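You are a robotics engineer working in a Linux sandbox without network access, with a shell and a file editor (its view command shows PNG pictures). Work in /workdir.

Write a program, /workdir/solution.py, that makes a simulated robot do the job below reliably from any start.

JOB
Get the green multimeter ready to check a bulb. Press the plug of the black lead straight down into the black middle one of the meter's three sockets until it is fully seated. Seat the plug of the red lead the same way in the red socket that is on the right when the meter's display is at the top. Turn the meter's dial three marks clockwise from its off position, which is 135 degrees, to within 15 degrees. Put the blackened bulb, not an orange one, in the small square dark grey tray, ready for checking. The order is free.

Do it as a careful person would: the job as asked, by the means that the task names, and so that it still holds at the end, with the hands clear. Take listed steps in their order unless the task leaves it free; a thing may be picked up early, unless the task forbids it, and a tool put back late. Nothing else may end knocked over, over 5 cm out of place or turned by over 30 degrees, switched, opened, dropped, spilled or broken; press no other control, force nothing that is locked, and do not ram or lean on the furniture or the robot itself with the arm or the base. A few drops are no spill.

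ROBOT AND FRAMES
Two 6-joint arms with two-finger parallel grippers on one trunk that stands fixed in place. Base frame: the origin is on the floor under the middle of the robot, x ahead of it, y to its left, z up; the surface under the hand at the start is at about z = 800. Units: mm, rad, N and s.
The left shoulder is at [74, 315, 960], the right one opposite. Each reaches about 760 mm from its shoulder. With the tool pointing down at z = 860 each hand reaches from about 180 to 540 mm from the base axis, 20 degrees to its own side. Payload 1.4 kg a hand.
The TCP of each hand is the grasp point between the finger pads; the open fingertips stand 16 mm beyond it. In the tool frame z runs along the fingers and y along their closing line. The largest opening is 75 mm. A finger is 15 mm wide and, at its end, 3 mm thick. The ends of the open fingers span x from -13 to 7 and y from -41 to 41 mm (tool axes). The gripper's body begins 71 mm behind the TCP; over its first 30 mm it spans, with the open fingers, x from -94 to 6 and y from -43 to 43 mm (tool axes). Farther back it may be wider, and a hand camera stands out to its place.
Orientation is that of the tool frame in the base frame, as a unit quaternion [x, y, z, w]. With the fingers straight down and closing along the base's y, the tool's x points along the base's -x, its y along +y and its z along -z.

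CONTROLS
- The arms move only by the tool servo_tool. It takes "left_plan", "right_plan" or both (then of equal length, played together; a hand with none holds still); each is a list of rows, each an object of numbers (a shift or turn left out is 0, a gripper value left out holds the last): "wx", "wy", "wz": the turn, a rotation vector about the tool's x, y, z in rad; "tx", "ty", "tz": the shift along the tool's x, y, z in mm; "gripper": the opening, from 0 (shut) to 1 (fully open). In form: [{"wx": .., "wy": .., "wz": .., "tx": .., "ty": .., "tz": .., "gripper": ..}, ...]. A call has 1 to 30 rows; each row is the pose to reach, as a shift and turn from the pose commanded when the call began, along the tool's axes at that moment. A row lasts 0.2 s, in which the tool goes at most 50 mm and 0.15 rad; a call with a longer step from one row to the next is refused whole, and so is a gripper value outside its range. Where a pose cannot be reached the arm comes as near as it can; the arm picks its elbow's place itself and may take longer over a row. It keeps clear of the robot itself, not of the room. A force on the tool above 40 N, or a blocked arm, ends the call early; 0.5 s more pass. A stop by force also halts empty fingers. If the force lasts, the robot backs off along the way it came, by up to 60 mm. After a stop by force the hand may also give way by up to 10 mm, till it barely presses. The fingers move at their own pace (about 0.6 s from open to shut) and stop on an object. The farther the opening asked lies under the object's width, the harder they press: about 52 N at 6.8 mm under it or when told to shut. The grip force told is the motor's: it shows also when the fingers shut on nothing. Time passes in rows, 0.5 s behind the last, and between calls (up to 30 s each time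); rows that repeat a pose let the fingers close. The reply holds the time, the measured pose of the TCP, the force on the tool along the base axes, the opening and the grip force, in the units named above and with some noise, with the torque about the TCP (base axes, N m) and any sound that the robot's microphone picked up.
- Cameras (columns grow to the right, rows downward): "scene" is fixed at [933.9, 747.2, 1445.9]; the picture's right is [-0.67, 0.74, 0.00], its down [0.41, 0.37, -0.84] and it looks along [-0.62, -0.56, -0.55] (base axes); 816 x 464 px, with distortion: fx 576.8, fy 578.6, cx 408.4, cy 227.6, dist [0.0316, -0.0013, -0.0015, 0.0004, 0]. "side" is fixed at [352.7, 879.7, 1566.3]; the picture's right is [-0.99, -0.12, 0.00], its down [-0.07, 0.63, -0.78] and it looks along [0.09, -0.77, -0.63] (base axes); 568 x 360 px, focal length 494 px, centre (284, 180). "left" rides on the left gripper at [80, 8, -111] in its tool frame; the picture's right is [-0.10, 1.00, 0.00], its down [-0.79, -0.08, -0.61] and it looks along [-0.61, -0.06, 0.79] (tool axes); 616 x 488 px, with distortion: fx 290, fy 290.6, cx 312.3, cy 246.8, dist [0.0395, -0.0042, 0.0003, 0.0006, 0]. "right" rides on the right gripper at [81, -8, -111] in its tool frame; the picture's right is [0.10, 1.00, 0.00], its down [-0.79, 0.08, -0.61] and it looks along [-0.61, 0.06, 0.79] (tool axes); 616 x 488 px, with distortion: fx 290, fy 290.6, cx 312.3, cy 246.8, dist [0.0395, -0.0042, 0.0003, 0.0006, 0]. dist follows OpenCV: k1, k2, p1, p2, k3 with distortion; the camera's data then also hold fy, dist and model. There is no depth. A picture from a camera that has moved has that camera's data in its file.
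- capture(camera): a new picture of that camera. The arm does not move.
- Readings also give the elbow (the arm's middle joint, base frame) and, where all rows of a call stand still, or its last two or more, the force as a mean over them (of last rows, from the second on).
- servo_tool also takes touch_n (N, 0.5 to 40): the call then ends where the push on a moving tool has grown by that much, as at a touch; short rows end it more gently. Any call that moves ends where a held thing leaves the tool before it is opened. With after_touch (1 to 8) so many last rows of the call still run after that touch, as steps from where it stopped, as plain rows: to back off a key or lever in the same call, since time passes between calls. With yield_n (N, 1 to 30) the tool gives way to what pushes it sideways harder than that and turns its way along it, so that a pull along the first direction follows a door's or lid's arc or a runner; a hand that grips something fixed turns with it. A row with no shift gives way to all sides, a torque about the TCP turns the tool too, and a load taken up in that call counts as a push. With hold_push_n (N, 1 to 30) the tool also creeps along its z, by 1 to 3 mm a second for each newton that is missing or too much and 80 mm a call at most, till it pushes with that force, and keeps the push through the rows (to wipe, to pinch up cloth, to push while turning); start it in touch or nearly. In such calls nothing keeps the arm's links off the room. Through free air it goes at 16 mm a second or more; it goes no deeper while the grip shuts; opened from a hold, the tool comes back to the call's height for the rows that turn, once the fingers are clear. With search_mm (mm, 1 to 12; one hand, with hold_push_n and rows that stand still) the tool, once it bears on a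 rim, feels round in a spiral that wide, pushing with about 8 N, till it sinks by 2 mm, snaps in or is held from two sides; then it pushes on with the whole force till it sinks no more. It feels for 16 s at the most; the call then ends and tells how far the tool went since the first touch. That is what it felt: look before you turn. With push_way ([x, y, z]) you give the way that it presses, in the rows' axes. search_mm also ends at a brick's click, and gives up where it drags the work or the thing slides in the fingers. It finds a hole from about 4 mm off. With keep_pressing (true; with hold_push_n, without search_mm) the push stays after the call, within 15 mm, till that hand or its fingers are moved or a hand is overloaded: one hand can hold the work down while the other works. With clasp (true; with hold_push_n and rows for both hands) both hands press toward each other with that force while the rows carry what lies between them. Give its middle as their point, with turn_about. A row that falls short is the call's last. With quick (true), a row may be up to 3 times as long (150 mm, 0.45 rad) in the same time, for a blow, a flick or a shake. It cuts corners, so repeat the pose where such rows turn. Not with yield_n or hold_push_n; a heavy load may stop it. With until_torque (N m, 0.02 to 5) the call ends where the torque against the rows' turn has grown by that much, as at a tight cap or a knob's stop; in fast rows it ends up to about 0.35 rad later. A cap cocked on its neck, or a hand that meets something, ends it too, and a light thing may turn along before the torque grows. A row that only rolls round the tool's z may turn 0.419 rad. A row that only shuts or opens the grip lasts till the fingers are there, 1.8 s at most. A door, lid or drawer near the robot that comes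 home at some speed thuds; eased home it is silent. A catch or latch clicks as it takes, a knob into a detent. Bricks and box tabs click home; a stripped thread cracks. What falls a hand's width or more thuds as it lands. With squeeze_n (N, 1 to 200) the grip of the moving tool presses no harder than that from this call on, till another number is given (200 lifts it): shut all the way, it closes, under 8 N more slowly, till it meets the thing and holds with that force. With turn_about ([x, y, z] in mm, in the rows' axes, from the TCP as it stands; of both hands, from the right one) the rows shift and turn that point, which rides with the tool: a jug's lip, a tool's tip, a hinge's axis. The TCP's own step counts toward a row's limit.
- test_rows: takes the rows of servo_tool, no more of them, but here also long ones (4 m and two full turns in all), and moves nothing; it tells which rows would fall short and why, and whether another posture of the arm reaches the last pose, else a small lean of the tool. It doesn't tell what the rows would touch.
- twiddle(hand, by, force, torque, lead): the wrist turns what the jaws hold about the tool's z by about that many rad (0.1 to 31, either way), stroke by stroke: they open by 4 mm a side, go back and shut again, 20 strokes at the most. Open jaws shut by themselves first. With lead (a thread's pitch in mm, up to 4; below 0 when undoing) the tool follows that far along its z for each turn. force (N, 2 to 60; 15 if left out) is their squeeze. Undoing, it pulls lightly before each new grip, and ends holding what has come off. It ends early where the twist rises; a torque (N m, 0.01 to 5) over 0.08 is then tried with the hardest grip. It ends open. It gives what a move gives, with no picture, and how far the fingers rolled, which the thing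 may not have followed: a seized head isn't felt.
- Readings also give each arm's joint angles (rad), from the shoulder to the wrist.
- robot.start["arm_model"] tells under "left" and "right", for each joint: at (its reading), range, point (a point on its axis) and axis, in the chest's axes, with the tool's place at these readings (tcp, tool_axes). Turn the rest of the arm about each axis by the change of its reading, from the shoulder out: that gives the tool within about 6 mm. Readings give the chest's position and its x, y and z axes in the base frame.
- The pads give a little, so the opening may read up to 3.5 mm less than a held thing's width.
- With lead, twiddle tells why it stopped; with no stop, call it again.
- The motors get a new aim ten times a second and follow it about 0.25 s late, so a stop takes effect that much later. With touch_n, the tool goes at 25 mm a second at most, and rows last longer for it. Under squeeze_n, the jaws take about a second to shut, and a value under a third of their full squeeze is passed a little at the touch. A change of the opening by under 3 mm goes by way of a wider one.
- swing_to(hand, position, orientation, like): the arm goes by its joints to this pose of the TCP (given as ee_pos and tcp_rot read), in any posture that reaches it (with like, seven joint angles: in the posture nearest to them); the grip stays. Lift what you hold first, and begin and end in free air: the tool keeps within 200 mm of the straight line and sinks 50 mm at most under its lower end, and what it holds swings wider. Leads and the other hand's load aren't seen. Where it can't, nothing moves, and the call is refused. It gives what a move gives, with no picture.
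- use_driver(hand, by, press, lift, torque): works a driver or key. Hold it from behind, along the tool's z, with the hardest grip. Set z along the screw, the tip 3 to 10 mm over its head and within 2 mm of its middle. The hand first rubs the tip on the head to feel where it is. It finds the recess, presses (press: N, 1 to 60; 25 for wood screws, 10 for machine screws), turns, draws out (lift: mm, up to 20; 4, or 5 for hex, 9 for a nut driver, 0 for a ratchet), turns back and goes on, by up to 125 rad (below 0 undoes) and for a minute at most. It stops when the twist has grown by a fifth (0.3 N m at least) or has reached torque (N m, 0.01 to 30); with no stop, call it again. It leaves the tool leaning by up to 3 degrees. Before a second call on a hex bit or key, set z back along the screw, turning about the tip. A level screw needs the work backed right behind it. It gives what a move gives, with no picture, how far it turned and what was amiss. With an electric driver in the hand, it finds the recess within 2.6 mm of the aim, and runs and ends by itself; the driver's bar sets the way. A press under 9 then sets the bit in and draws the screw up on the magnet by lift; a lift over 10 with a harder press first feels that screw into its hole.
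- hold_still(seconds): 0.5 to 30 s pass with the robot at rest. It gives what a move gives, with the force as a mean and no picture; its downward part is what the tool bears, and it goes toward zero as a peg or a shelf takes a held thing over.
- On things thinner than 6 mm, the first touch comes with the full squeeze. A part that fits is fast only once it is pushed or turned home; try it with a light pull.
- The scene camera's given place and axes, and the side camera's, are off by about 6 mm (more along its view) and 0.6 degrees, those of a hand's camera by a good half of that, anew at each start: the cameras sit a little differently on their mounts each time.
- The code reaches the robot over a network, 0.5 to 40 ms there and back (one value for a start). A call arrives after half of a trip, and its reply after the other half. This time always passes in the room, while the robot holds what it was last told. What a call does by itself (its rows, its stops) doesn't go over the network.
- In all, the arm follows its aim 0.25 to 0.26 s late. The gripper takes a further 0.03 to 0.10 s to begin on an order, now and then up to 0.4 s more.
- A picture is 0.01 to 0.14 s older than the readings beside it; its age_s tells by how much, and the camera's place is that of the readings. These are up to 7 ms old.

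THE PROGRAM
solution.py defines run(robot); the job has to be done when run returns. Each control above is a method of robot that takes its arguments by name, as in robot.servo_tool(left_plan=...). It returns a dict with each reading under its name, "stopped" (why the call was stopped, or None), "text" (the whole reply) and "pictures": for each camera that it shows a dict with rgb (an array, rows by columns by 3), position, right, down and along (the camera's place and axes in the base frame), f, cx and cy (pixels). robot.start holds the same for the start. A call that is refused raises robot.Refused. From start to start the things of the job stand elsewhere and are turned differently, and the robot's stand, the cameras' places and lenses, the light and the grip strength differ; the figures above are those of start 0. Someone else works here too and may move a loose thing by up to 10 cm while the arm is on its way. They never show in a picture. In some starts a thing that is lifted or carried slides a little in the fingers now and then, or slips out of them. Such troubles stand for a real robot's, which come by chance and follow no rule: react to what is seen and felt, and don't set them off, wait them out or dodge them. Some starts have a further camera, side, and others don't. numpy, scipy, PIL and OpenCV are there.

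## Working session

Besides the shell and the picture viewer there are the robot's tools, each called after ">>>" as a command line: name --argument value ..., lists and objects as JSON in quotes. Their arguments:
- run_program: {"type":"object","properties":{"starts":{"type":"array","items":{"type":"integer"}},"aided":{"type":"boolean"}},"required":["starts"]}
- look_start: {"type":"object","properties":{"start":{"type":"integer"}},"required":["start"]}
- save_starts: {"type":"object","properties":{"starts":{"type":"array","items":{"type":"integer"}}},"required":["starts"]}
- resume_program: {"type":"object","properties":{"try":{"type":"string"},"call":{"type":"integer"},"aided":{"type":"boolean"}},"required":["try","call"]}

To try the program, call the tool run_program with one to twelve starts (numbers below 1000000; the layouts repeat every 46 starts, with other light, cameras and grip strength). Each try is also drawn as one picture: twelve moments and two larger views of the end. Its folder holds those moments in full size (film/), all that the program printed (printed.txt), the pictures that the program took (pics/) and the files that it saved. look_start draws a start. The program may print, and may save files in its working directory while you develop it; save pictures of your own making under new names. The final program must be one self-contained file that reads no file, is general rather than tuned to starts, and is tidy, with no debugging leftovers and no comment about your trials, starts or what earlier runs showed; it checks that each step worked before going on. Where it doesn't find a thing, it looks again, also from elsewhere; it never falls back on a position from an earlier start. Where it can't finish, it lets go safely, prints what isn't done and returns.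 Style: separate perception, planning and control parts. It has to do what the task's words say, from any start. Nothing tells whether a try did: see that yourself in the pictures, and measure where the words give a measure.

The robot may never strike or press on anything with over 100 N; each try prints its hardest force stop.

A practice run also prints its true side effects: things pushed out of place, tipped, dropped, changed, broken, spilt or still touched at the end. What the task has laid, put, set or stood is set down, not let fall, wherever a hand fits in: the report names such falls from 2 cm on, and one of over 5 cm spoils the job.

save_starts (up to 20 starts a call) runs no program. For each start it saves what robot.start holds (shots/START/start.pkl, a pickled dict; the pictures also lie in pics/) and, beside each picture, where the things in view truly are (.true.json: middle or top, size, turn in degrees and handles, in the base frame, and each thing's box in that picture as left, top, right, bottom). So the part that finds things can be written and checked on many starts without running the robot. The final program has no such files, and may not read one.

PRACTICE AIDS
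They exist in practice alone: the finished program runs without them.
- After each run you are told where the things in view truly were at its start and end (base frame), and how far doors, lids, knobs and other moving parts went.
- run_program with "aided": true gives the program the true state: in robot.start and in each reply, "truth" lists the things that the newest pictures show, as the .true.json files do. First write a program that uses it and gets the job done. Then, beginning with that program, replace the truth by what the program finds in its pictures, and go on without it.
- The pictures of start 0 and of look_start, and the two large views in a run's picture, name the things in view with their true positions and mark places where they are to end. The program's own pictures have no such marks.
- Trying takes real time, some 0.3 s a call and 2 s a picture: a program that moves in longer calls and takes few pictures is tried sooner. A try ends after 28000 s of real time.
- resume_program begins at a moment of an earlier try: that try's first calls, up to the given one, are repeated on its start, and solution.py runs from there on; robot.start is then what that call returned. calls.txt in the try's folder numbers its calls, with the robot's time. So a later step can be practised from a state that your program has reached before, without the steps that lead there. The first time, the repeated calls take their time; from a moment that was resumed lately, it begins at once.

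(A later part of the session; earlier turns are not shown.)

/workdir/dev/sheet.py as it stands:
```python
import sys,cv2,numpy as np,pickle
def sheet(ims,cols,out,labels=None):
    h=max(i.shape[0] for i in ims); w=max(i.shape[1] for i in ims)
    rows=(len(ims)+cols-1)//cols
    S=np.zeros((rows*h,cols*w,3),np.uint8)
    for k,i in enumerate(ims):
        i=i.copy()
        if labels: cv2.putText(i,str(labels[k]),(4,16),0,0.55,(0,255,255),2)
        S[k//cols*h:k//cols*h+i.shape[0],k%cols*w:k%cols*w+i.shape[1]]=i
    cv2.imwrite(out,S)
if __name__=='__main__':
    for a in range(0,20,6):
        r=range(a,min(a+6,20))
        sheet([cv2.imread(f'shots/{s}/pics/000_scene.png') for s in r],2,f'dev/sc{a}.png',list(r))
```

View /workdir/dev/sc0.png

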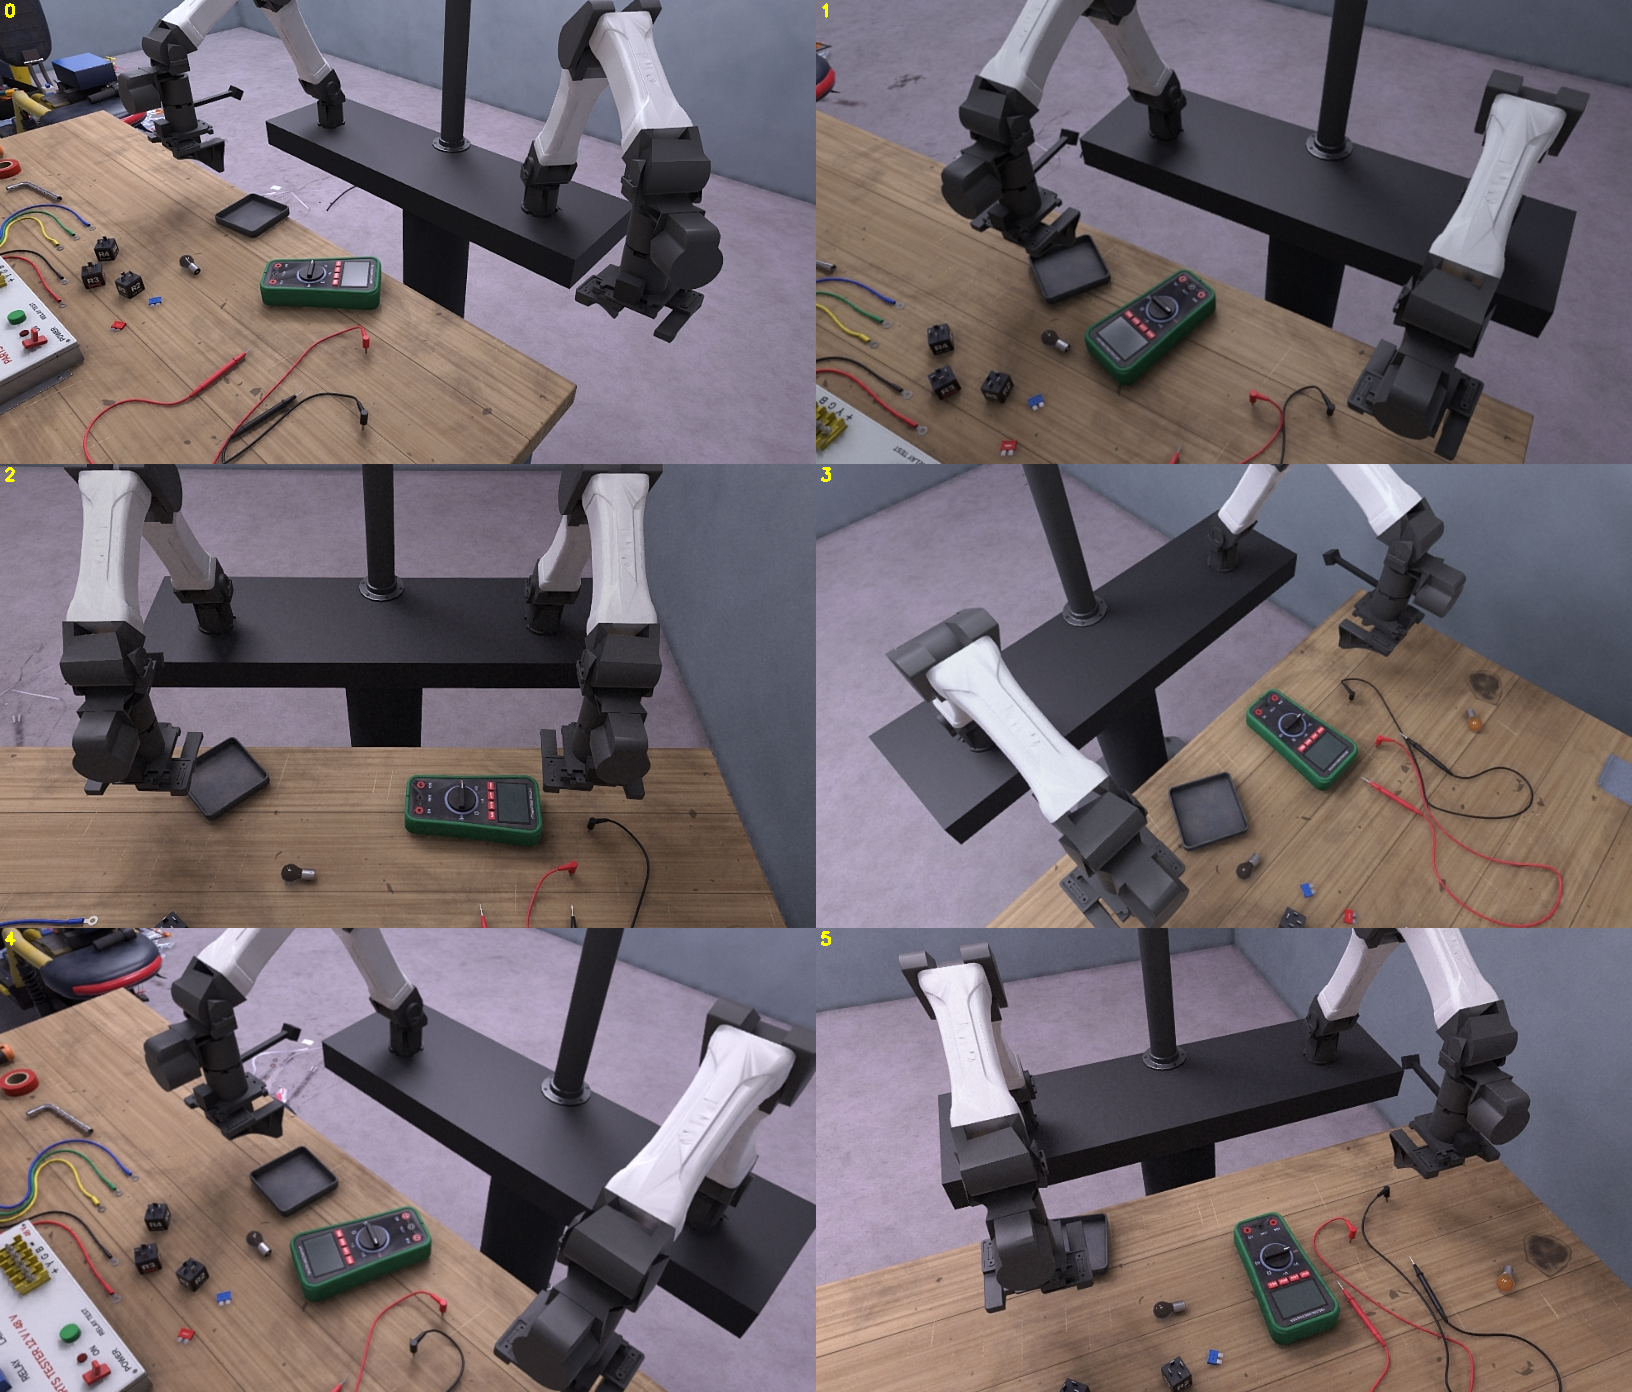

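View /workdir/dev/sc6.png

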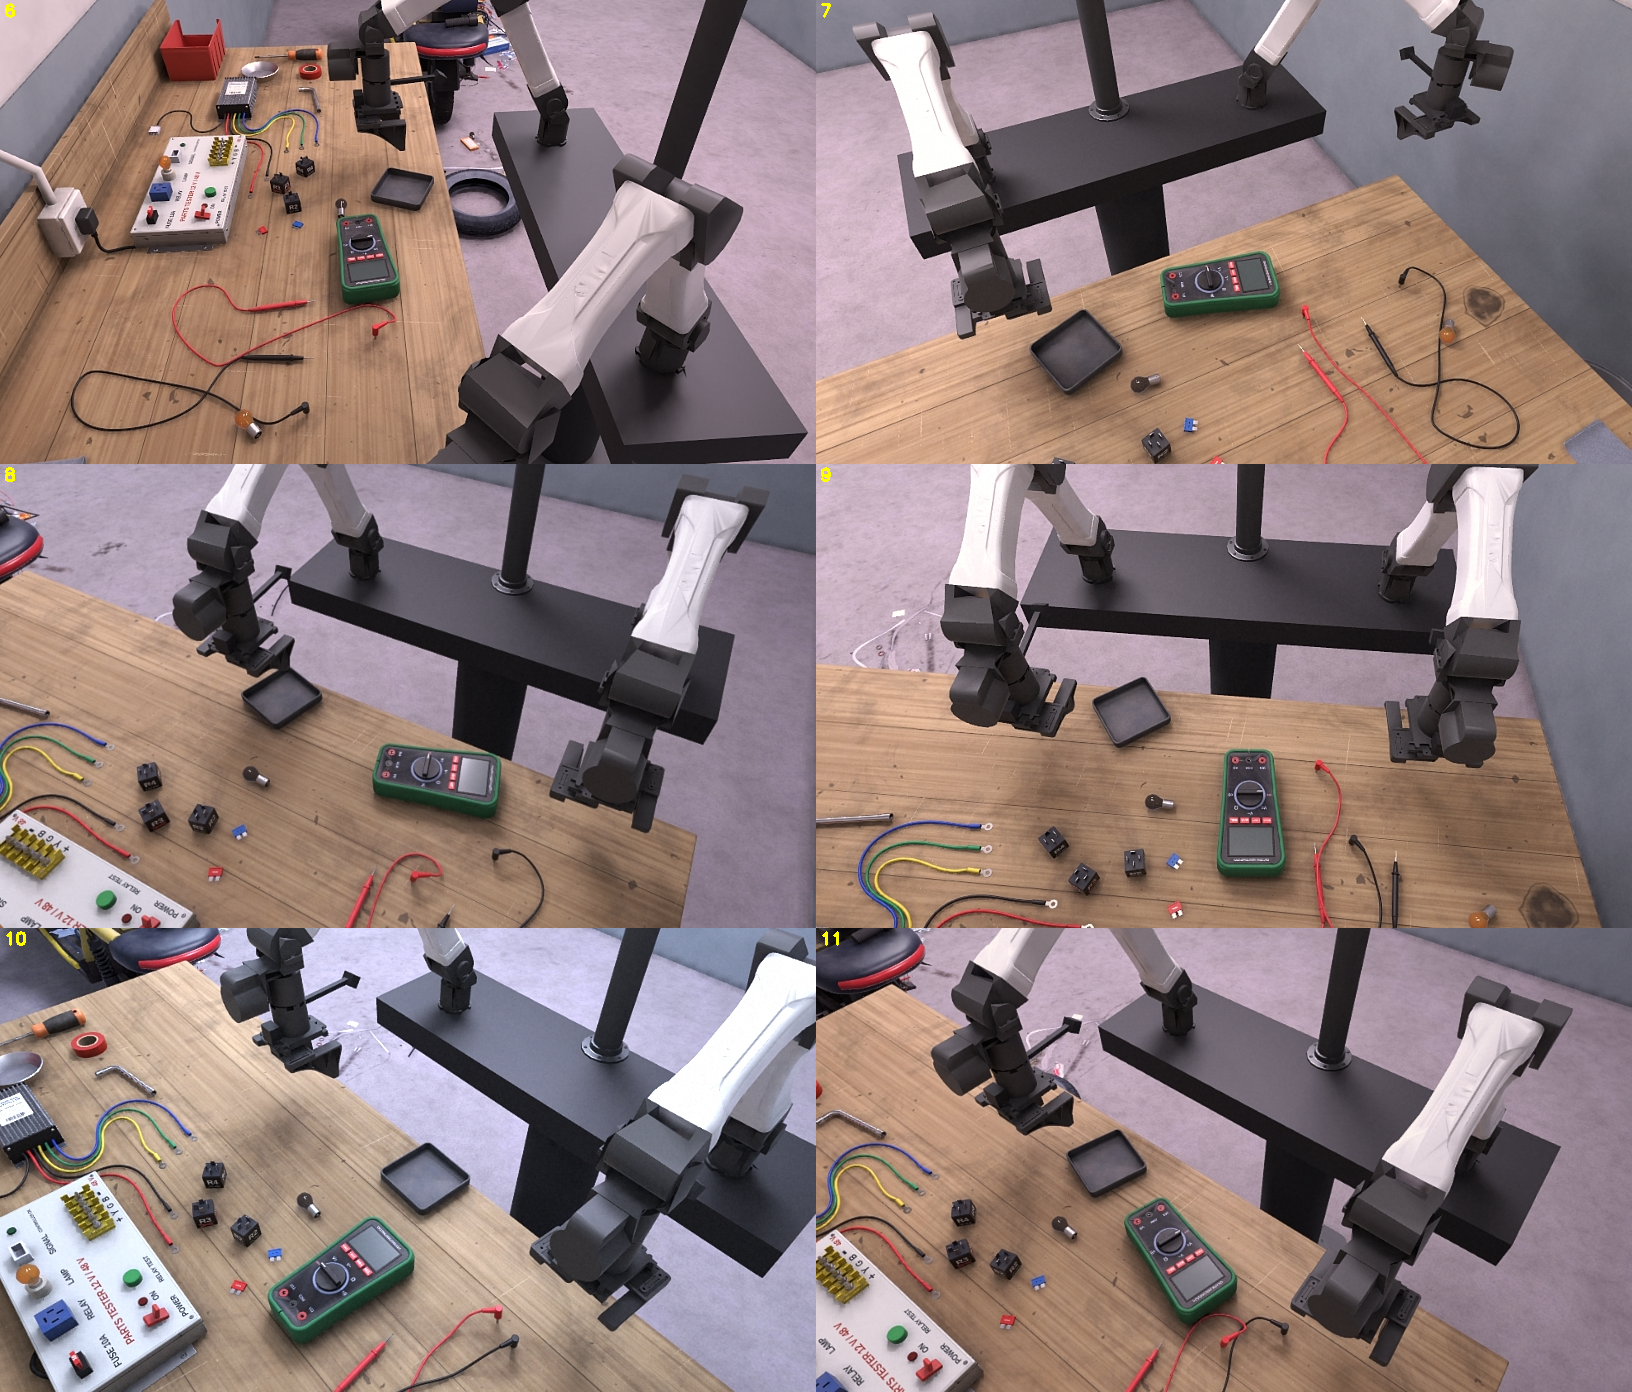

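View /workdir/dev/sc12.png

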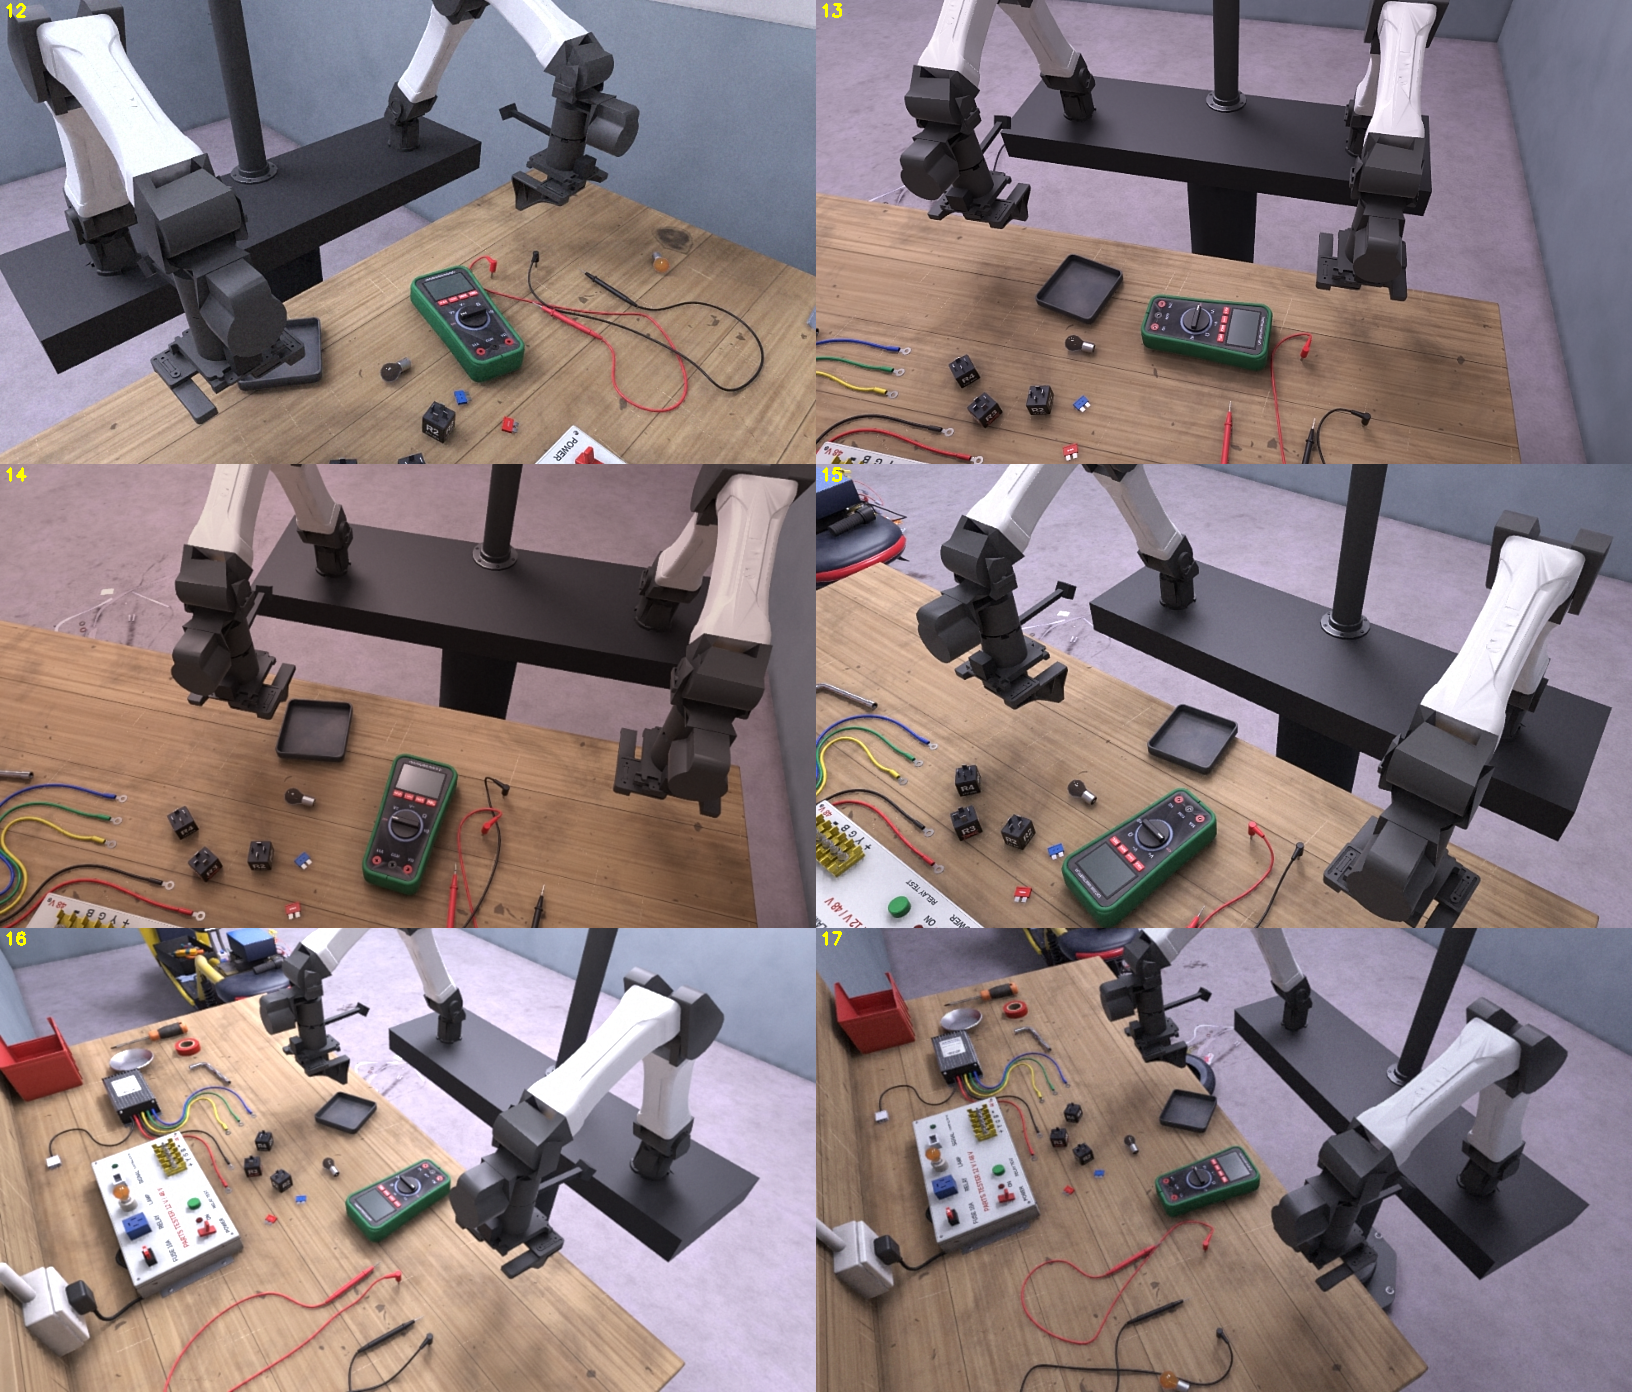

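>>> save_starts --starts '[20,21,22,23,24,25,26,27,28,29,30,31,32,33,34,35]'

```text
shots/20: start.pkl, 
shots/21: start.pkl, 
shots/22: start.pkl, pics/000_scene.true.json, pics/000_right.true.json, pics/000_left.true.json, pics/000_side.true.json
shots/23: start.pkl, 
shots/24: start.pkl, 
shots/25: start.pkl, 
shots/26: start.pkl, pics/000_scene.true.json, pics/000_right.true.json, pics/000_left.true.json, pics/000_side.true.json
shots/27: start.pkl, 
shots/28: start.pkl, 
start 29: the simulator could not run this start; take another
shots/30: start.pkl, pics/000_scene.true.json, pics/000_right.true.json, pics/000_left.true.json, pics/000_side.true.json
shots/31: start.pkl, 
shots/32: start.pkl, 
shots/33: start.pkl, 
shots/34: start.pkl, pics/000_scene.true.json, pics/000_right.true.json, pics/000_left.true.json, pics/000_side.true.json
shots/35: start.pkl, 
```

```bash
cd /workdir; pip list 2>/dev/null; which gcc g++ cc; python3 - <<'E'
import json,glob
names={}
for f in glob.glob('/workdir/shots/*/pics/*.true.json'):
    for t in json.load(open(f))['things']:
        names.setdefault(t['name'],t)
for n,t in names.items(): print(n,t['centre'],t.get('size'))
E
```

```text
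black lead plug [457.0, 222.0, 816.0] [10.0, 27.0, 32.0]
green multimeter [445.0, 82.0, 819.0] [101.0, 198.0, 38.0]
red lead plug [563.0, 175.0, 816.0] [10.0, 27.0, 32.0]
green multimeter dial [428.0, 83.0, 843.0] None
blackened bulb [530.0, -151.0, 811.0] [25.0, 25.0, 46.0]
small tray [420.0, -127.0, 810.0] [110.0, 110.0, 20.0]
green multimeter hold button [472.0, 107.0, 840.0] None
relay [610.0, -300.0, 820.0] [29.0, 31.0, 40.0]
green multimeter light button [471.0, 90.0, 840.0] None
blue ring lug [591.0, -426.0, 803.0] [36.0, 12.0, 6.0]
green multimeter max button [471.0, 73.0, 840.0] None
green multimeter rel button [470.0, 56.0, 840.0] None
black bench probe [628.0, 216.0, 805.0] [115.0, 12.0, 10.0]
green ring lug [625.0, -414.0, 803.0] [36.0, 12.0, 6.0]
indicator bulb [657.0, 332.0, 811.0] [25.0, 25.0, 46.0]
black bench lead [646.0, 224.0, 803.0] None
left bench drawer [505.0, 90.0, 684.0] None
yellow ring lug [709.0, -352.0, 803.0] [36.0, 12.0, 6.0]
right bench drawer [505.0, -540.0, 684.0] Nonewhich: no gcc in (/usr/local/sbin:/usr/local/bin:/usr/sbin:/usr/bin:/sbin:/bin)
which: no g++ in (/usr/local/sbin:/usr/local/bin:/usr/sbin:/usr/bin:/sbin:/bin)
which: no cc in (/usr/local/sbin:/usr/local/bin:/usr/sbin:/usr/bin:/sbin:/bin)
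```

```bash
cd /workdir; python3 -c "
import pkgutil;print([m.name for m in pkgutil.iter_modules() if 'site-packages' in str(m.module_finder)])"; cat > dev/geo.py <<'E'
import numpy as np, cv2, pickle, json, os
from scipy.spatial.transform import Rotation as Rot
def project(p,P):
    P=np.asarray(P,float)
    d=P-np.asarray(p['position'])
    z=d@np.asarray(p['along']); x=d@np.asarray(p['right'])/z; y=d@np.asarray(p['down'])/z
    k1,k2,p1,p2,k3=p.get('dist',[0]*5)
    r=x*x+y*y; g=1+k1*r+k2*r*r+k3*r**3
    xd=x*g+2*p1*x*y+p2*(r+2*x*x); yd=y*g+p1*(r+2*y*y)+2*p2*x*y
    return np.stack([p['f']*xd+p['cx'],p.get('fy',p['f'])*yd+p['cy']],-1)
def ortho(p,x0,x1,y0,y1,z,s=1.0):
    X,Y=np.meshgrid(np.arange(x1,x0,-s),np.arange(y1,y0,-s),indexing='ij')
    uv=project(p,np.stack([X,Y,np.full_like(X,z,dtype=float)],-1)).astype(np.float32)-0.5
    return cv2.remap(p['rgb'],uv[...,0],uv[...,1],cv2.INTER_CUBIC)
def start(s): return pickle.load(open(f'/workdir/shots/{s}/start.pkl','rb'))
E
cd dev; python3 - <<'E'
from geo import *
from sheet import sheet
ss=[s for s in range(36) if s!=29]
ims=[]
for s in ss:
    im=ortho(start(s)['pictures']['scene'],280,780,-320,480,820,2.5)[...,::-1].copy()
    for r in (500,600,700): cv2.circle(im,(int((480-300)/2.5),int((780-60)/2.5)),int(r/2.5),(255,255,0),1)
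    ims.append(im)
sheet(ims,5,'o.png',ss)
E
```

```text
['OpenGL', 'PIL', 'absl', 'etils', 'fsspec', 'glfw', 'importlib_resources', 'mujoco', 'numpy', 'scipy', 'typing_extensions', 'zipp']
```

View /workdir/dev/o.png

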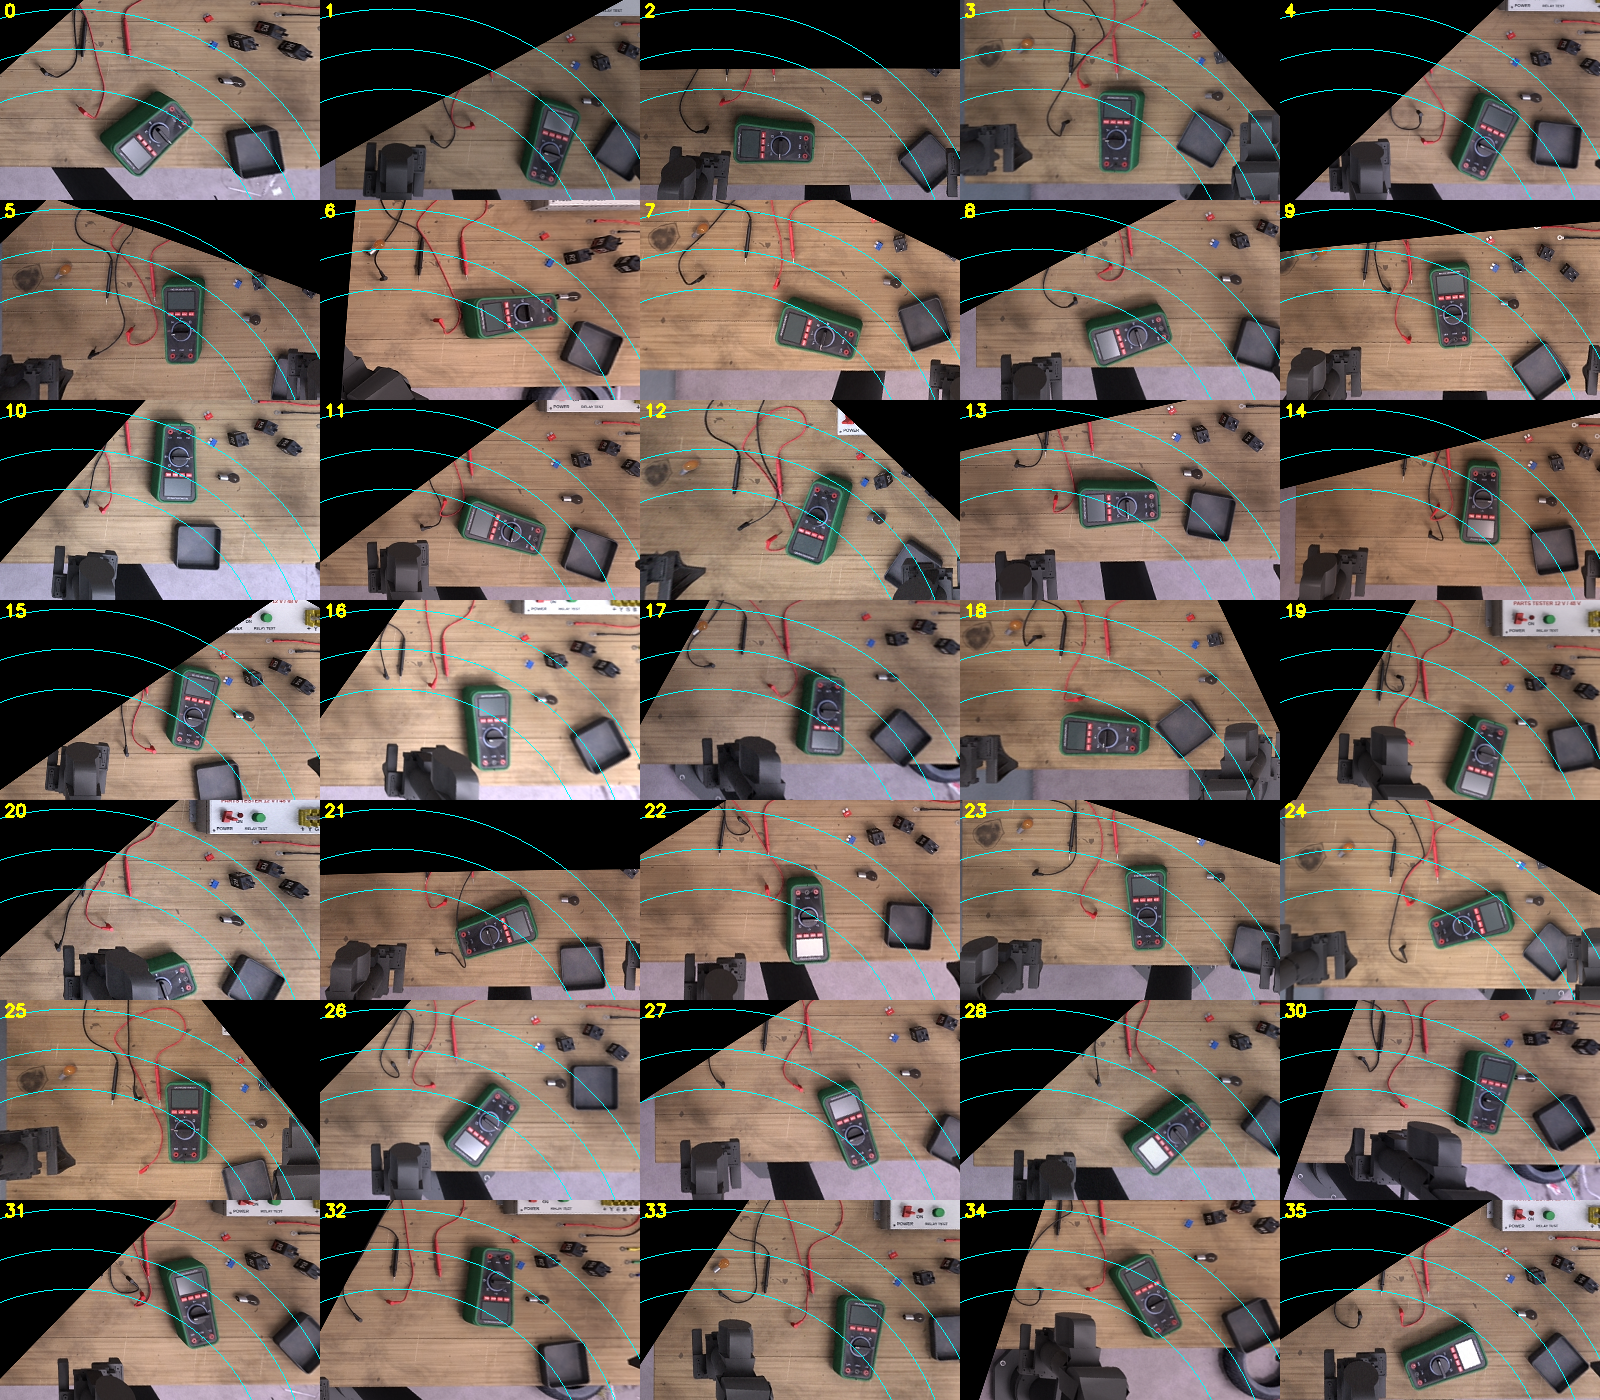

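```bash
cd /workdir/dev; cat > kin.py <<'E'
import numpy as np
from scipy.spatial.transform import Rotation as Rot
SIDE={'left':1,'right':-1}
def rz(a): return Rot.from_rotvec([0,0,a]).as_matrix()
def ry(a): return Rot.from_rotvec([0,a,0]).as_matrix()
def rx(a): return Rot.from_rotvec([a,0,0]).as_matrix()
def tool_axes(heading,lean): return rz(heading)@ry(np.pi-lean)
LO=np.array([-2.58,-1.536,0.035,-1.536,-1.536,-2.059]);HI=np.array([2.58,2.059,3.054,1.536,1.536,2.059])
def ik(hand,p,R):
    w=np.asarray(p)-R@[44,0,166.2]-[60,300*SIDE[hand],960]
    a=np.arctan2(w[1],w[0])
    s,b,c=Rot.from_matrix(rz(-a)@R).as_euler('YXZ')
    s%=2*np.pi
    r=np.hypot(w[0],w[1])-20-74*np.sin(s); z=w[2]-74*np.cos(s)
    k=(r*r+z*z-264**2-252.2**2)/(2*264*252.2)
    if abs(k)>1: return None
    e=np.arccos(k)
    q1=np.arctan2(r,z)-np.arctan2(252.2*np.sin(e),264+252.2*np.cos(e))
    q2=e+0.2402
    return np.array([a,q1,q2,s-q1-q2,b,c])
def fk(hand,q):
    s=q[1]+q[2]+q[3]
    r=20+264*np.sin(q[1])+252.2*np.sin(q[1]+q[2]-0.2402)+74*np.sin(s)
    z=264*np.cos(q[1])+252.2*np.cos(q[1]+q[2]-0.2402)+74*np.cos(s)
    R=rz(q[0])@ry(s)@rx(q[4])@rz(q[5])
    return np.array([60,300*SIDE[hand],960])+rz(q[0])@[r,0,z]+R@[44,0,166.2],R
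def canon(hand,j):
    s=SIDE[hand]
    return np.array([-s*j[0],j[1],j[3],j[4],-s*(j[5]-np.pi/2),-s*j[6]])
def ok(hand,p,R,m=0.05):
    q=ik(hand,p,R)
    return q is not None and (q>LO+m).all() and (q<HI-m).all() and q[2]>0.24+0.3
E
python3 - <<'E'
from kin import *
from geo import *
for s in (0,2,6):
  d=start(s)
  for h in SIDE:
    R=Rot.from_quat(d[h+'_tcp_rot']).as_matrix()
    print(np.round(ik(h,d[h+'_ee_pos'],R)-canon(h,d['arm_model'][h]['at']),4), np.round(fk(h,canon(h,d['arm_model'][h]['at']))[0]-d[h+'_ee_pos'],1))
for z in (826,880):
  print('z',z)
  for lean in (-50,-40,-30,-20,-10,0,10,20,30,40,50,60):
    row=[]
    for hd in (0,30,60,80,100,115,130,150):
        rs=[r for r in range(150,800,5) if ok('left',[60+r,300,z],tool_axes(np.radians(hd),np.radians(lean)))]
        row.append('%3d-%3d'%(min(rs),max(rs)) if rs else '   -   ')
    print('%4d'%lean,row)
E
```

```text
[-0.0005  0.0006 -0.0002 -0.0006 -0.0009 -0.0014] [-0.1 -0.1  0.1]
[ 0.0006  0.001  -0.0015  0.001   0.0006 -0.0006] [-0.1 -0.1 -0. ]
[-0.     -0.0001  0.0007 -0.0011 -0.0007 -0.    ] [-0.  -0.1  0.1]
[-0.0003  0.0017 -0.001  -0.0003  0.0001 -0.0004] [-0.3  0.1  0.3]
[-0.001   0.0002  0.0001 -0.0005 -0.0013 -0.0017] [-0.2  0.1  0.1]
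[ 0.0002 -0.0005  0.0001  0.0006  0.0002 -0.    ] [ 0.1 -0.  -0.2]
z 826
 -50 ['150-210', '150-230', '150-305', '150-410', '150-520', '150-590', '150-375', '   -   ']
 -40 ['150-260', '150-285', '150-360', '150-445', '150-525', '150-585', '150-380', '   -   ']
 -30 ['150-315', '150-340', '150-405', '150-470', '150-530', '150-575', '150-365', '   -   ']
 -20 ['150-375', '150-390', '150-440', '150-485', '150-530', '150-565', '150-320', '   -   ']
 -10 ['150-430', '150-440', '150-470', '150-495', '150-525', '150-550', '150-245', '   -   ']
   0 ['150-475', '150-480', '150-495', '150-505', '150-525', '150-535', '150-155', '   -   ']
  10 ['150-515', '150-515', '150-515', '150-515', '150-515', '150-515', '   -   ', '   -   ']
  20 ['150-555', '150-550', '150-535', '150-520', '150-505', '   -   ', '   -   ', '   -   ']
  30 ['150-600', '150-590', '150-555', '150-525', '200-490', '   -   ', '   -   ', '   -   ']
  40 ['200-645', '155-625', '150-575', '150-530', '410-465', '   -   ', '   -   ', '   -   ']
  50 ['260-680', '215-660', '150-595', '215-530', '   -   ', '   -   ', '   -   ', '   -   ']
  60 ['305-715', '260-690', '175-615', '305-525', '   -   ', '   -   ', '   -   ', '   -   ']
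z 880
 -50 ['150-160', '150-180', '150-255', '150-370', '150-515', '150-585', '150-375', '150-175']
 -40 ['150-210', '150-235', '150-315', '150-415', '150-520', '150-575', '150-380', '150-200']
 -30 ['150-270', '150-295', '150-365', '150-445', '150-520', '150-565', '150-365', '150-180']
 -20 ['150-335', '150-355', '150-410', '150-465', '150-515', '150-550', '150-320', '150-150']
 -10 ['150-400', '150-410', '150-445', '150-480', '150-515', '150-535', '150-245', '   -   ']
   0 ['150-455', '150-465', '150-480', '150-490', '150-505', '150-520', '150-155', '   -   ']
  10 ['150-500', '150-500', '150-500', '150-500', '150-495', '150-490', '   -   ', '   -   ']
  20 ['150-545', '150-535', '150-520', '150-505', '150-480', '   -   ', '   -   ', '   -   ']
  30 ['150-585', '150-575', '150-540', '150-510', '200-460', '   -   ', '   -   ', '   -   ']
  40 ['150-630', '150-615', '150-565', '150-515', '410-425', '   -   ', '   -   ', '   -   ']
  50 ['150-670', '150-650', '150-585', '215-515', '   -   ', '   -   ', '   -   ', '   -   ']
  60 ['265-710', '150-685', '175-605', '305-510', '   -   ', '   -   ', '   -   ', '   -   ']
```

```bash
cd /workdir/dev; cat > xlib.py <<'E'
import pickle,time
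class Rec:
    def __init__(s,robot):
        s.r=robot; s.start=robot.start; s.Refused=robot.Refused; s.log=[]; s.last=robot.start
    def __getattr__(s,n):
        f=getattr(s.r,n)
        def g(**k):
            out=f(**k)
            if n!='test_rows':
                s.log.append((n,k,out))
                if 'left_ee_pos' in out: s.last=out
            return out
        return g
    def save(s): pickle.dump([('start',{},s.start)]+s.log,open('log.pkl','wb'))
class XArm:
    def __init__(s,rob,hand):
        s.rob=rob; s.h=hand; s.cp,s.cR=s.pose()
    def pose(s):
        l=s.rob.last
        return np.array(l[s.h+'_ee_pos']),Rot.from_quat(l[s.h+'_tcp_rot']).as_matrix()
    def go(s,p=None,R=None,g=None,step=30,hold=1,**kw):
        p=s.cp if p is None else np.array(p,float); R=s.cR if R is None else R
        t=s.cR.T@(p-s.cp); w=Rot.from_matrix(s.cR.T@R).as_rotvec()
        n=int(max(1,np.ceil(np.linalg.norm(t)/step),np.ceil(np.linalg.norm(w)/0.12)))
        rows=[]
        for i in list(range(1,n+1))+[n]*hold:
            r=dict(zip(('tx','ty','tz','wx','wy','wz'),map(float,np.r_[t,w]*i/n)))
            if g is not None: r['gripper']=g/75
            rows.append(r)
        o=s.rob.servo_tool(**{s.h+'_plan':rows},**kw)
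        s.cp,s.cR=p,R
        mp,mR=s.pose()
        print(len(s.rob.log),s.h,'to',np.round(p,1),'err',np.round(mp-p,1),np.round(np.degrees(Rot.from_matrix(mR@R.T).as_rotvec()),1),'F',o[s.h+'_contact_force'],'w',o[s.h+'_gripper_width'],o[s.h+'_finger_force'],o['stopped'],list(o['pictures']),'t',o['clock'])
        return o
def look_pose(target,heading,lean,dist):
    R=tool_axes(np.radians(heading),np.radians(lean))
    d=R@np.array([-0.3,0,0.95])
    return np.array(target)-d*dist-R@[80,0,-111],R
def truth(o):
    t=o['truth']
    if isinstance(t,dict): t=t.get('things',t)
    return {x['name']:x for x in t}
E
cat > x1.py <<'E'
def run(robot):
    rob=Rec(robot)
    try:
        print(str(robot.start['truth'])[:600])
        L=XArm(rob,'left');Rr=XArm(rob,'right')
        o=L.go(L.cp+[0,0,70]); print(o['text']); print(o.keys())
        m=[445,82,838]
        for hd,ln,d in ((-30,-10,200),(-60,0,210),(0,0,200),(-30,20,220),(-30,35,240)):
            L.go(*look_pose(m,hd,ln,d)); o=rob.capture(camera='left')
        print(o['text'],o.keys())
        for tg in ([457,222,820],[563,175,820]):
            for hd,ln,d in ((-10,15,180),(-60,10,180),(40,10,180)):
                L.go(*look_pose(tg,hd,ln,d)); rob.capture(camera='left')
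        L.go([450,100,930],tool_axes(-0.0,np.radians(30)),g=10); rob.capture(camera='left')
        Rr.go(Rr.cp+[0,0,80])
        Rr.go(*look_pose([400,100,950],70,45,260)); rob.capture(camera='right'); rob.capture(camera='scene')
        L.go(g=0); rob.capture(camera='left')
        L.go([400,300,930],g=40); rob.capture(camera='left')
        Rr.go(*look_pose([530,-151,811],10,10,190)); rob.capture(camera='right')
    finally: rob.save()
E
cat kin.py xlib.py x1.py > ../solution.py
```

```text
(no output)
```

>>> run_program --starts '[3]' --aided true

```text
start 3: the program ran to its end; ended at 40 s after 35 calls; force stops 0; side effects: none; picture: runs/004_start3/film.png
truly, at the start (base frame, mm): black lead plug middle [457.0, 222.0, 816.0], turned -109.0 degrees; green multimeter middle [445.0, 82.0, 819.0], turned -92.0 degrees; red lead plug middle [563.0, 175.0, 816.0], turned 123.0 degrees; green multimeter dial middle [428.0, 83.0, 843.0], turned to 0.0 degrees (shut 0.0, open 180.0); blackened bulb middle [530.0, -151.0, 811.0], turned -90.0 degrees; small tray middle [420.0, -127.0, 810.0], turned -29.0 degrees; green multimeter hold button middle [472.0, 107.0, 840.0], slid to -0.0 (shut 0.0, open 2.0); relay middle [610.0, -300.0, 820.0], turned -40.0 degrees; green multimeter light button middle [471.0, 90.0, 840.0], slid to -0.0 (shut 0.0, open 2.0); blue ring lug middle [591.0, -426.0, 803.0], turned -85.0 degrees; green multimeter max button middle [471.0, 73.0, 840.0], slid to -0.0 (shut 0.0, open 2.0); green multimeter rel button middle [470.0, 56.0, 840.0], slid to -0.0 (shut 0.0, open 2.0); black bench probe middle [628.0, 216.0, 805.0], turned 174.0 degrees; green ring lug middle [625.0, -414.0, 803.0], turned -89.0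 degrees; indicator bulb middle [657.0, 332.0, 811.0], turned -50.0 degrees; black bench lead middle [646.0, 224.0, 803.0]
truly, at the end (base frame, mm): 
truly, parts that move: green multimeter dial turns from 0 (shut) to 180 (open) degrees: 0 at the start, 0 to 0 on the way, 0 at the end; green multimeter hold button slides from 0 (shut) to 2 (open) mm: -0 at the start, -0 to -0 on the way, -0 at the end; green multimeter light button slides from 0 (shut) to 2 (open) mm: -0 at the start, -0 to -0 on the way, -0 at the end; green multimeter max button slides from 0 (shut) to 2 (open) mm: -0 at the start, -0 to -0 on the way, -0 at the end; green multimeter rel button slides from 0 (shut) to 2 (open) mm: -0 at the start, -0 to -0 on the way, -0 at the end; left bench drawer slides from 0 (shut) to 320 (open) mm: 0 at the start, 0 to 0 on the way, 0 at the end
0.0, 1.0]]
dict_keys(['stopped', 'text', 'clock', 'left_ee_pos', 'left_tcp_rot', 'left_contact_force', 'left_moment', 'left_gripper_width', 'left_finger_force', 'left_joint angles', 'left_elbow', 'right_ee_pos', 'right_tcp_rot', 'right_contact_force', 'right_moment', 'right_gripper_width', 'right_finger_force', 'right_joint angles', 'right_elbow', "left joints allow a turn about the tool's z of", 'chest position', 'chest axes', 'truth', 'pictures'])
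2 left to [473.9  65.3 912.3] err [-33.  107.1  20.5] [-1.5 -5.3 13.1] F [-7.1, 1.9, -1.3] w 74.9 0.0 None [] t 3.1
4 left to [453.5  67.3 926.5] err [-38.1 102.9  11.9] [-0.9 -4.1 13.9] F [4.9, -2.3, 1.2] w 74.9 0.1 None [] t 4.8
6 left to [465.  82. 917.] err [-42.7 104.8  13.5] [-0.8 -4.2 12.9] F [4.5, -1.9, 1.1] w 74.9 0.1 None [] t 7.4
8 left to [427.4  92.2 934.9] err [-43.9  97.6  11.6] [-1.  -4.3 13.9] F [2.5, -0.3, 0.1] w 74.9 0.0 None [] t 9.3
10 left to [392.6 112.3 938.4] err [-47.7  88.2  10. ] [-1.4 -4.4 13.5] F [2.3, 0.2, 2.3] w 74.9 0.1 None [] t 10.7
taken dict_keys(['stopped', 'text', 'taken', 'truth', 'pictures'])
12 left to [466.4 220.3 884.7] err [-70.1 101.2  13.8] [-1.3 -5.3 13.4] F [-3.9, -1.2, 0.0] w 74.9 0.1 None [] t 12.5
14 left to [464.6 208.8 883.6] err [-68.3 104.2  12.7] [-1.2 -5.  13.9] F [-4.0, 0.0, -0.1] w 74.9 0.1 None [] t 14.8
16 left to [468.6 231.8 883.6] err [-70.9 100.5  13.9] [-1.3 -5.4 13. ] F [0.9, -0.9, 0.7] w 74.9 0.1 None [] t 18.6
18 left to [572.4 173.3 884.7] err [-62.7 128.2  24.9] [-1.2 -5.3 13.7] F [-5.4, -1.0, -1.4] w 74.9 0.0 None [] t 20.9
20 left to [570.6 161.8 883.6] err [-58.3 129.9  25.3] [-1.2 -5.3 13.6] F [5.1, 0.2, 1.5] w 74.9 0.0 None [] t 23.3
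22 left to [574.6 184.8 883.6] err [-62.9 124.9  23.6] [-1.5 -5.2 12.5] F [4.1, -0.4, 1.0] w 74.9 0.1 None [] t 27.0
24 left to [450. 100. 930.] err [-47.8  99.4  13.4] [-1.5 -4.1 13.6] F [3.9, -2.0, 1.3] w 9.9 0.1 None [] t 29.2
26 right to [ 398.8 -303.   964.5] err [ 0.9 -0.2 -5.1] [ 0.   0.9 -0. ] F [0.1, -0.5, -1.3] w 74.9 0.1 None [] t 30.5
27 right to [ 367.6   11.  1047.6] err [-1.2 -5.8 -0.4] [-0.3  0.2 -0.6] F [-1.3, -2.2, -1.2] w 74.9 0.0 None [] t 33.7
30 left to [450. 100. 930.] err [-48.1  99.8  13.2] [-1.4 -4.2 13.2] F [1.4, -0.2, 0.1] w 0.0 46.0 None [] t 34.9
32 left to [400. 300. 930.] err [-86.   83.8   4.1] [-1.2 -5.  13.5] F [3.4, 0.7, 0.0] w 39.9 0.0 None [] t 37.0
34 right to [ 540.4 -149.2  883.4] err [ 3.7  1.5 11. ] [ 1.  -1.9  0.7] F [-11.0, -3.1, -1.2] w 74.9 0.1 None [] t 39.8
```

```bash
cd /workdir/runs/004_start3; ls . pics | head -80; python3 - <<'E'
import pickle
L=pickle.load(open('log.pkl','rb'))
print(L[2][1]);print(L[2][2]['text'])
print(str(L[0][2]['truth'])[:300])
E
cd /workdir/dev; python3 - <<'E'
import pickle
from sheet import sheet
L=pickle.load(open('/workdir/runs/004_start3/log.pkl','rb'))
P=[(i,p['rgb'][...,::-1]) for i,(n,k,o) in enumerate(L) if n=='capture' for c,p in o['pictures'].items() if c!='scene']
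sheet([p for i,p in P[:9]],3,'a.png',[i for i,p in P[:9]])
sheet([p for i,p in P[9:]],3,'b.png',[i for i,p in P[9:]])
E
```

```text
.:
calls.txt
film
film.png
log.pkl
pics
printed.txt
solution.py

pics:
000_left.json
000_left.png
000_right.json
000_right.png
000_scene.json
000_scene.png
000_side.json
000_side.png
003_left.json
003_left.png
005_left.json
005_left.png
008_left.json
008_left.png
010_left.json
010_left.png
012_left.json
012_left.png
015_left.json
015_left.png
017_left.json
017_left.png
020_left.json
020_left.png
022_left.json
022_left.png
024_left.json
024_left.png
027_left.json
027_left.png
029_left.json
029_left.png
033_right.json
033_right.png
034_scene.json
034_scene.png
036_left.json
036_left.png
038_left.json
038_left.png
041_right.json
041_right.png
{'left_plan': [{'tx': -8.302309231362942, 'ty': -26.44593338215505, 'tz': 4.694147021886921, 'wx': -0.004214691324573795, 'wy': 0.01963745539453646, 'wz': 0.058332155572575664}, {'tx': -16.604618462725885, 'ty': -52.8918667643101, 'tz': 9.388294043773842, 'wx': -0.00842938264914759, 'wy': 0.03927491078907292, 'wz': 0.11666431114515133}, {'tx': -24.906927694088825, 'ty': -79.33780014646516, 'tz': 14.082441065660763, 'wx': -0.012644073973721387, 'wy': 0.058912366183609385, 'wz': 0.17499646671772698}, {'tx': -33.20923692545177, 'ty': -105.7837335286202, 'tz': 18.776588087547683, 'wx': -0.01685876529829518, 'wy': 0.07854982157814584, 'wz': 0.23332862229030266}, {'tx': -41.51154615681472, 'ty': -132.22966691077525, 'tz': 23.470735109434603, 'wx': -0.02107345662286898, 'wy': 0.0981872769726823, 'wz': 0.2916607778628783}, {'tx': -49.81385538817765, 'ty': -158.6756002929303, 'tz': 28.164882131321527, 'wx': -0.025288147947442774, 'wy': 0.11782473236721877, 'wz': 0.34999293343545396}, {'tx': -58.11616461954059, 'ty':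 -185.12153367508537, 'tz': 32.859029153208446, 'wx': -0.029502839272016565, 'wy': 0.13746218776175523, 'wz': 0.40832508900802966}, {'tx': -66.41847385090354, 'ty': -211.5674670572404, 'tz': 37.553176175095366, 'wx': -0.03371753059659036, 'wy': 0.15709964315629169, 'wz': 0.4666572445806053}, {'tx': -74.72078308226648, 'ty': -238.01340043939547, 'tz': 42.247323196982286, 'wx': -0.03793222192116416, 'wy': 0.17673709855082814, 'wz': 0.524989400153181}, {'tx': -74.72078308226648, 'ty': -238.01340043939547, 'tz': 42.247323196982286, 'wx': -0.03793222192116416, 'wy': 0.17673709855082814, 'wz': 0.524989400153181}]}
clock: 3.1
left_ee_pos: [440.9, 172.4, 932.8]
left_tcp_rot: [0.146, 0.988, 0.012, -0.038]
left_contact_force: [-7.1, 1.9, -1.3]
left_moment: [-0.04, -0.03, -0.06]
left_gripper_width: 74.9
left_finger_force: 0.0
left_joint angles: [0.325, 0.826, 0.0, 0.867, 1.529, 1.581, 0.03]
left_elbow: [263.0, 232.1, 1139.0]
left hand out of reach, approached as far as the arm can: row 6 (row 6: joint 4 at its end (1 is at the shoulder); short by 31.0 mm and 0.07 rad)
right_ee_pos: [398.8, -303.3, 884.5]
right_tcp_rot: [0.0, 1.0, -0.003, 0.003]
right_contact_force: [-0.1, -0.6, 0.4]
right_moment: [0.01, -0.01, 0.01]
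right_gripper_width: 74.9
right_finger_force: 0.1
right_joint angles: [-0.005, 0.468, 0.0, 1.627, 1.04, 1.578, -0.005]
right_elbow: [198.9, -300.9, 1196.0]
left joints allow a turn about the tool's z of: [2.094, -2.094]
chest position: [-0.0, 0.0, 960.2]
chest axes: [[1.0, 0.0, 0.0], [0.0, 1.0, 0.0], [0.0, 0.0, 1.0]]
[{'name': 'black lead plug', 'centre': [457.0, 222.0, 816.0], 'size': [10.0, 27.0, 32.0], 'yaw': -109.0, 'tilt': 3, 'foot_top_z': [799.0, 832.0]}, {'name': 'green multimeter', 'centre': [445.0, 82.0, 819.0], 'size': [101.0, 198.0, 38.0], 'yaw': -92.0, 'tilt': 0, 'foot_top_z': [800.0, 838.0]}, {'name
```

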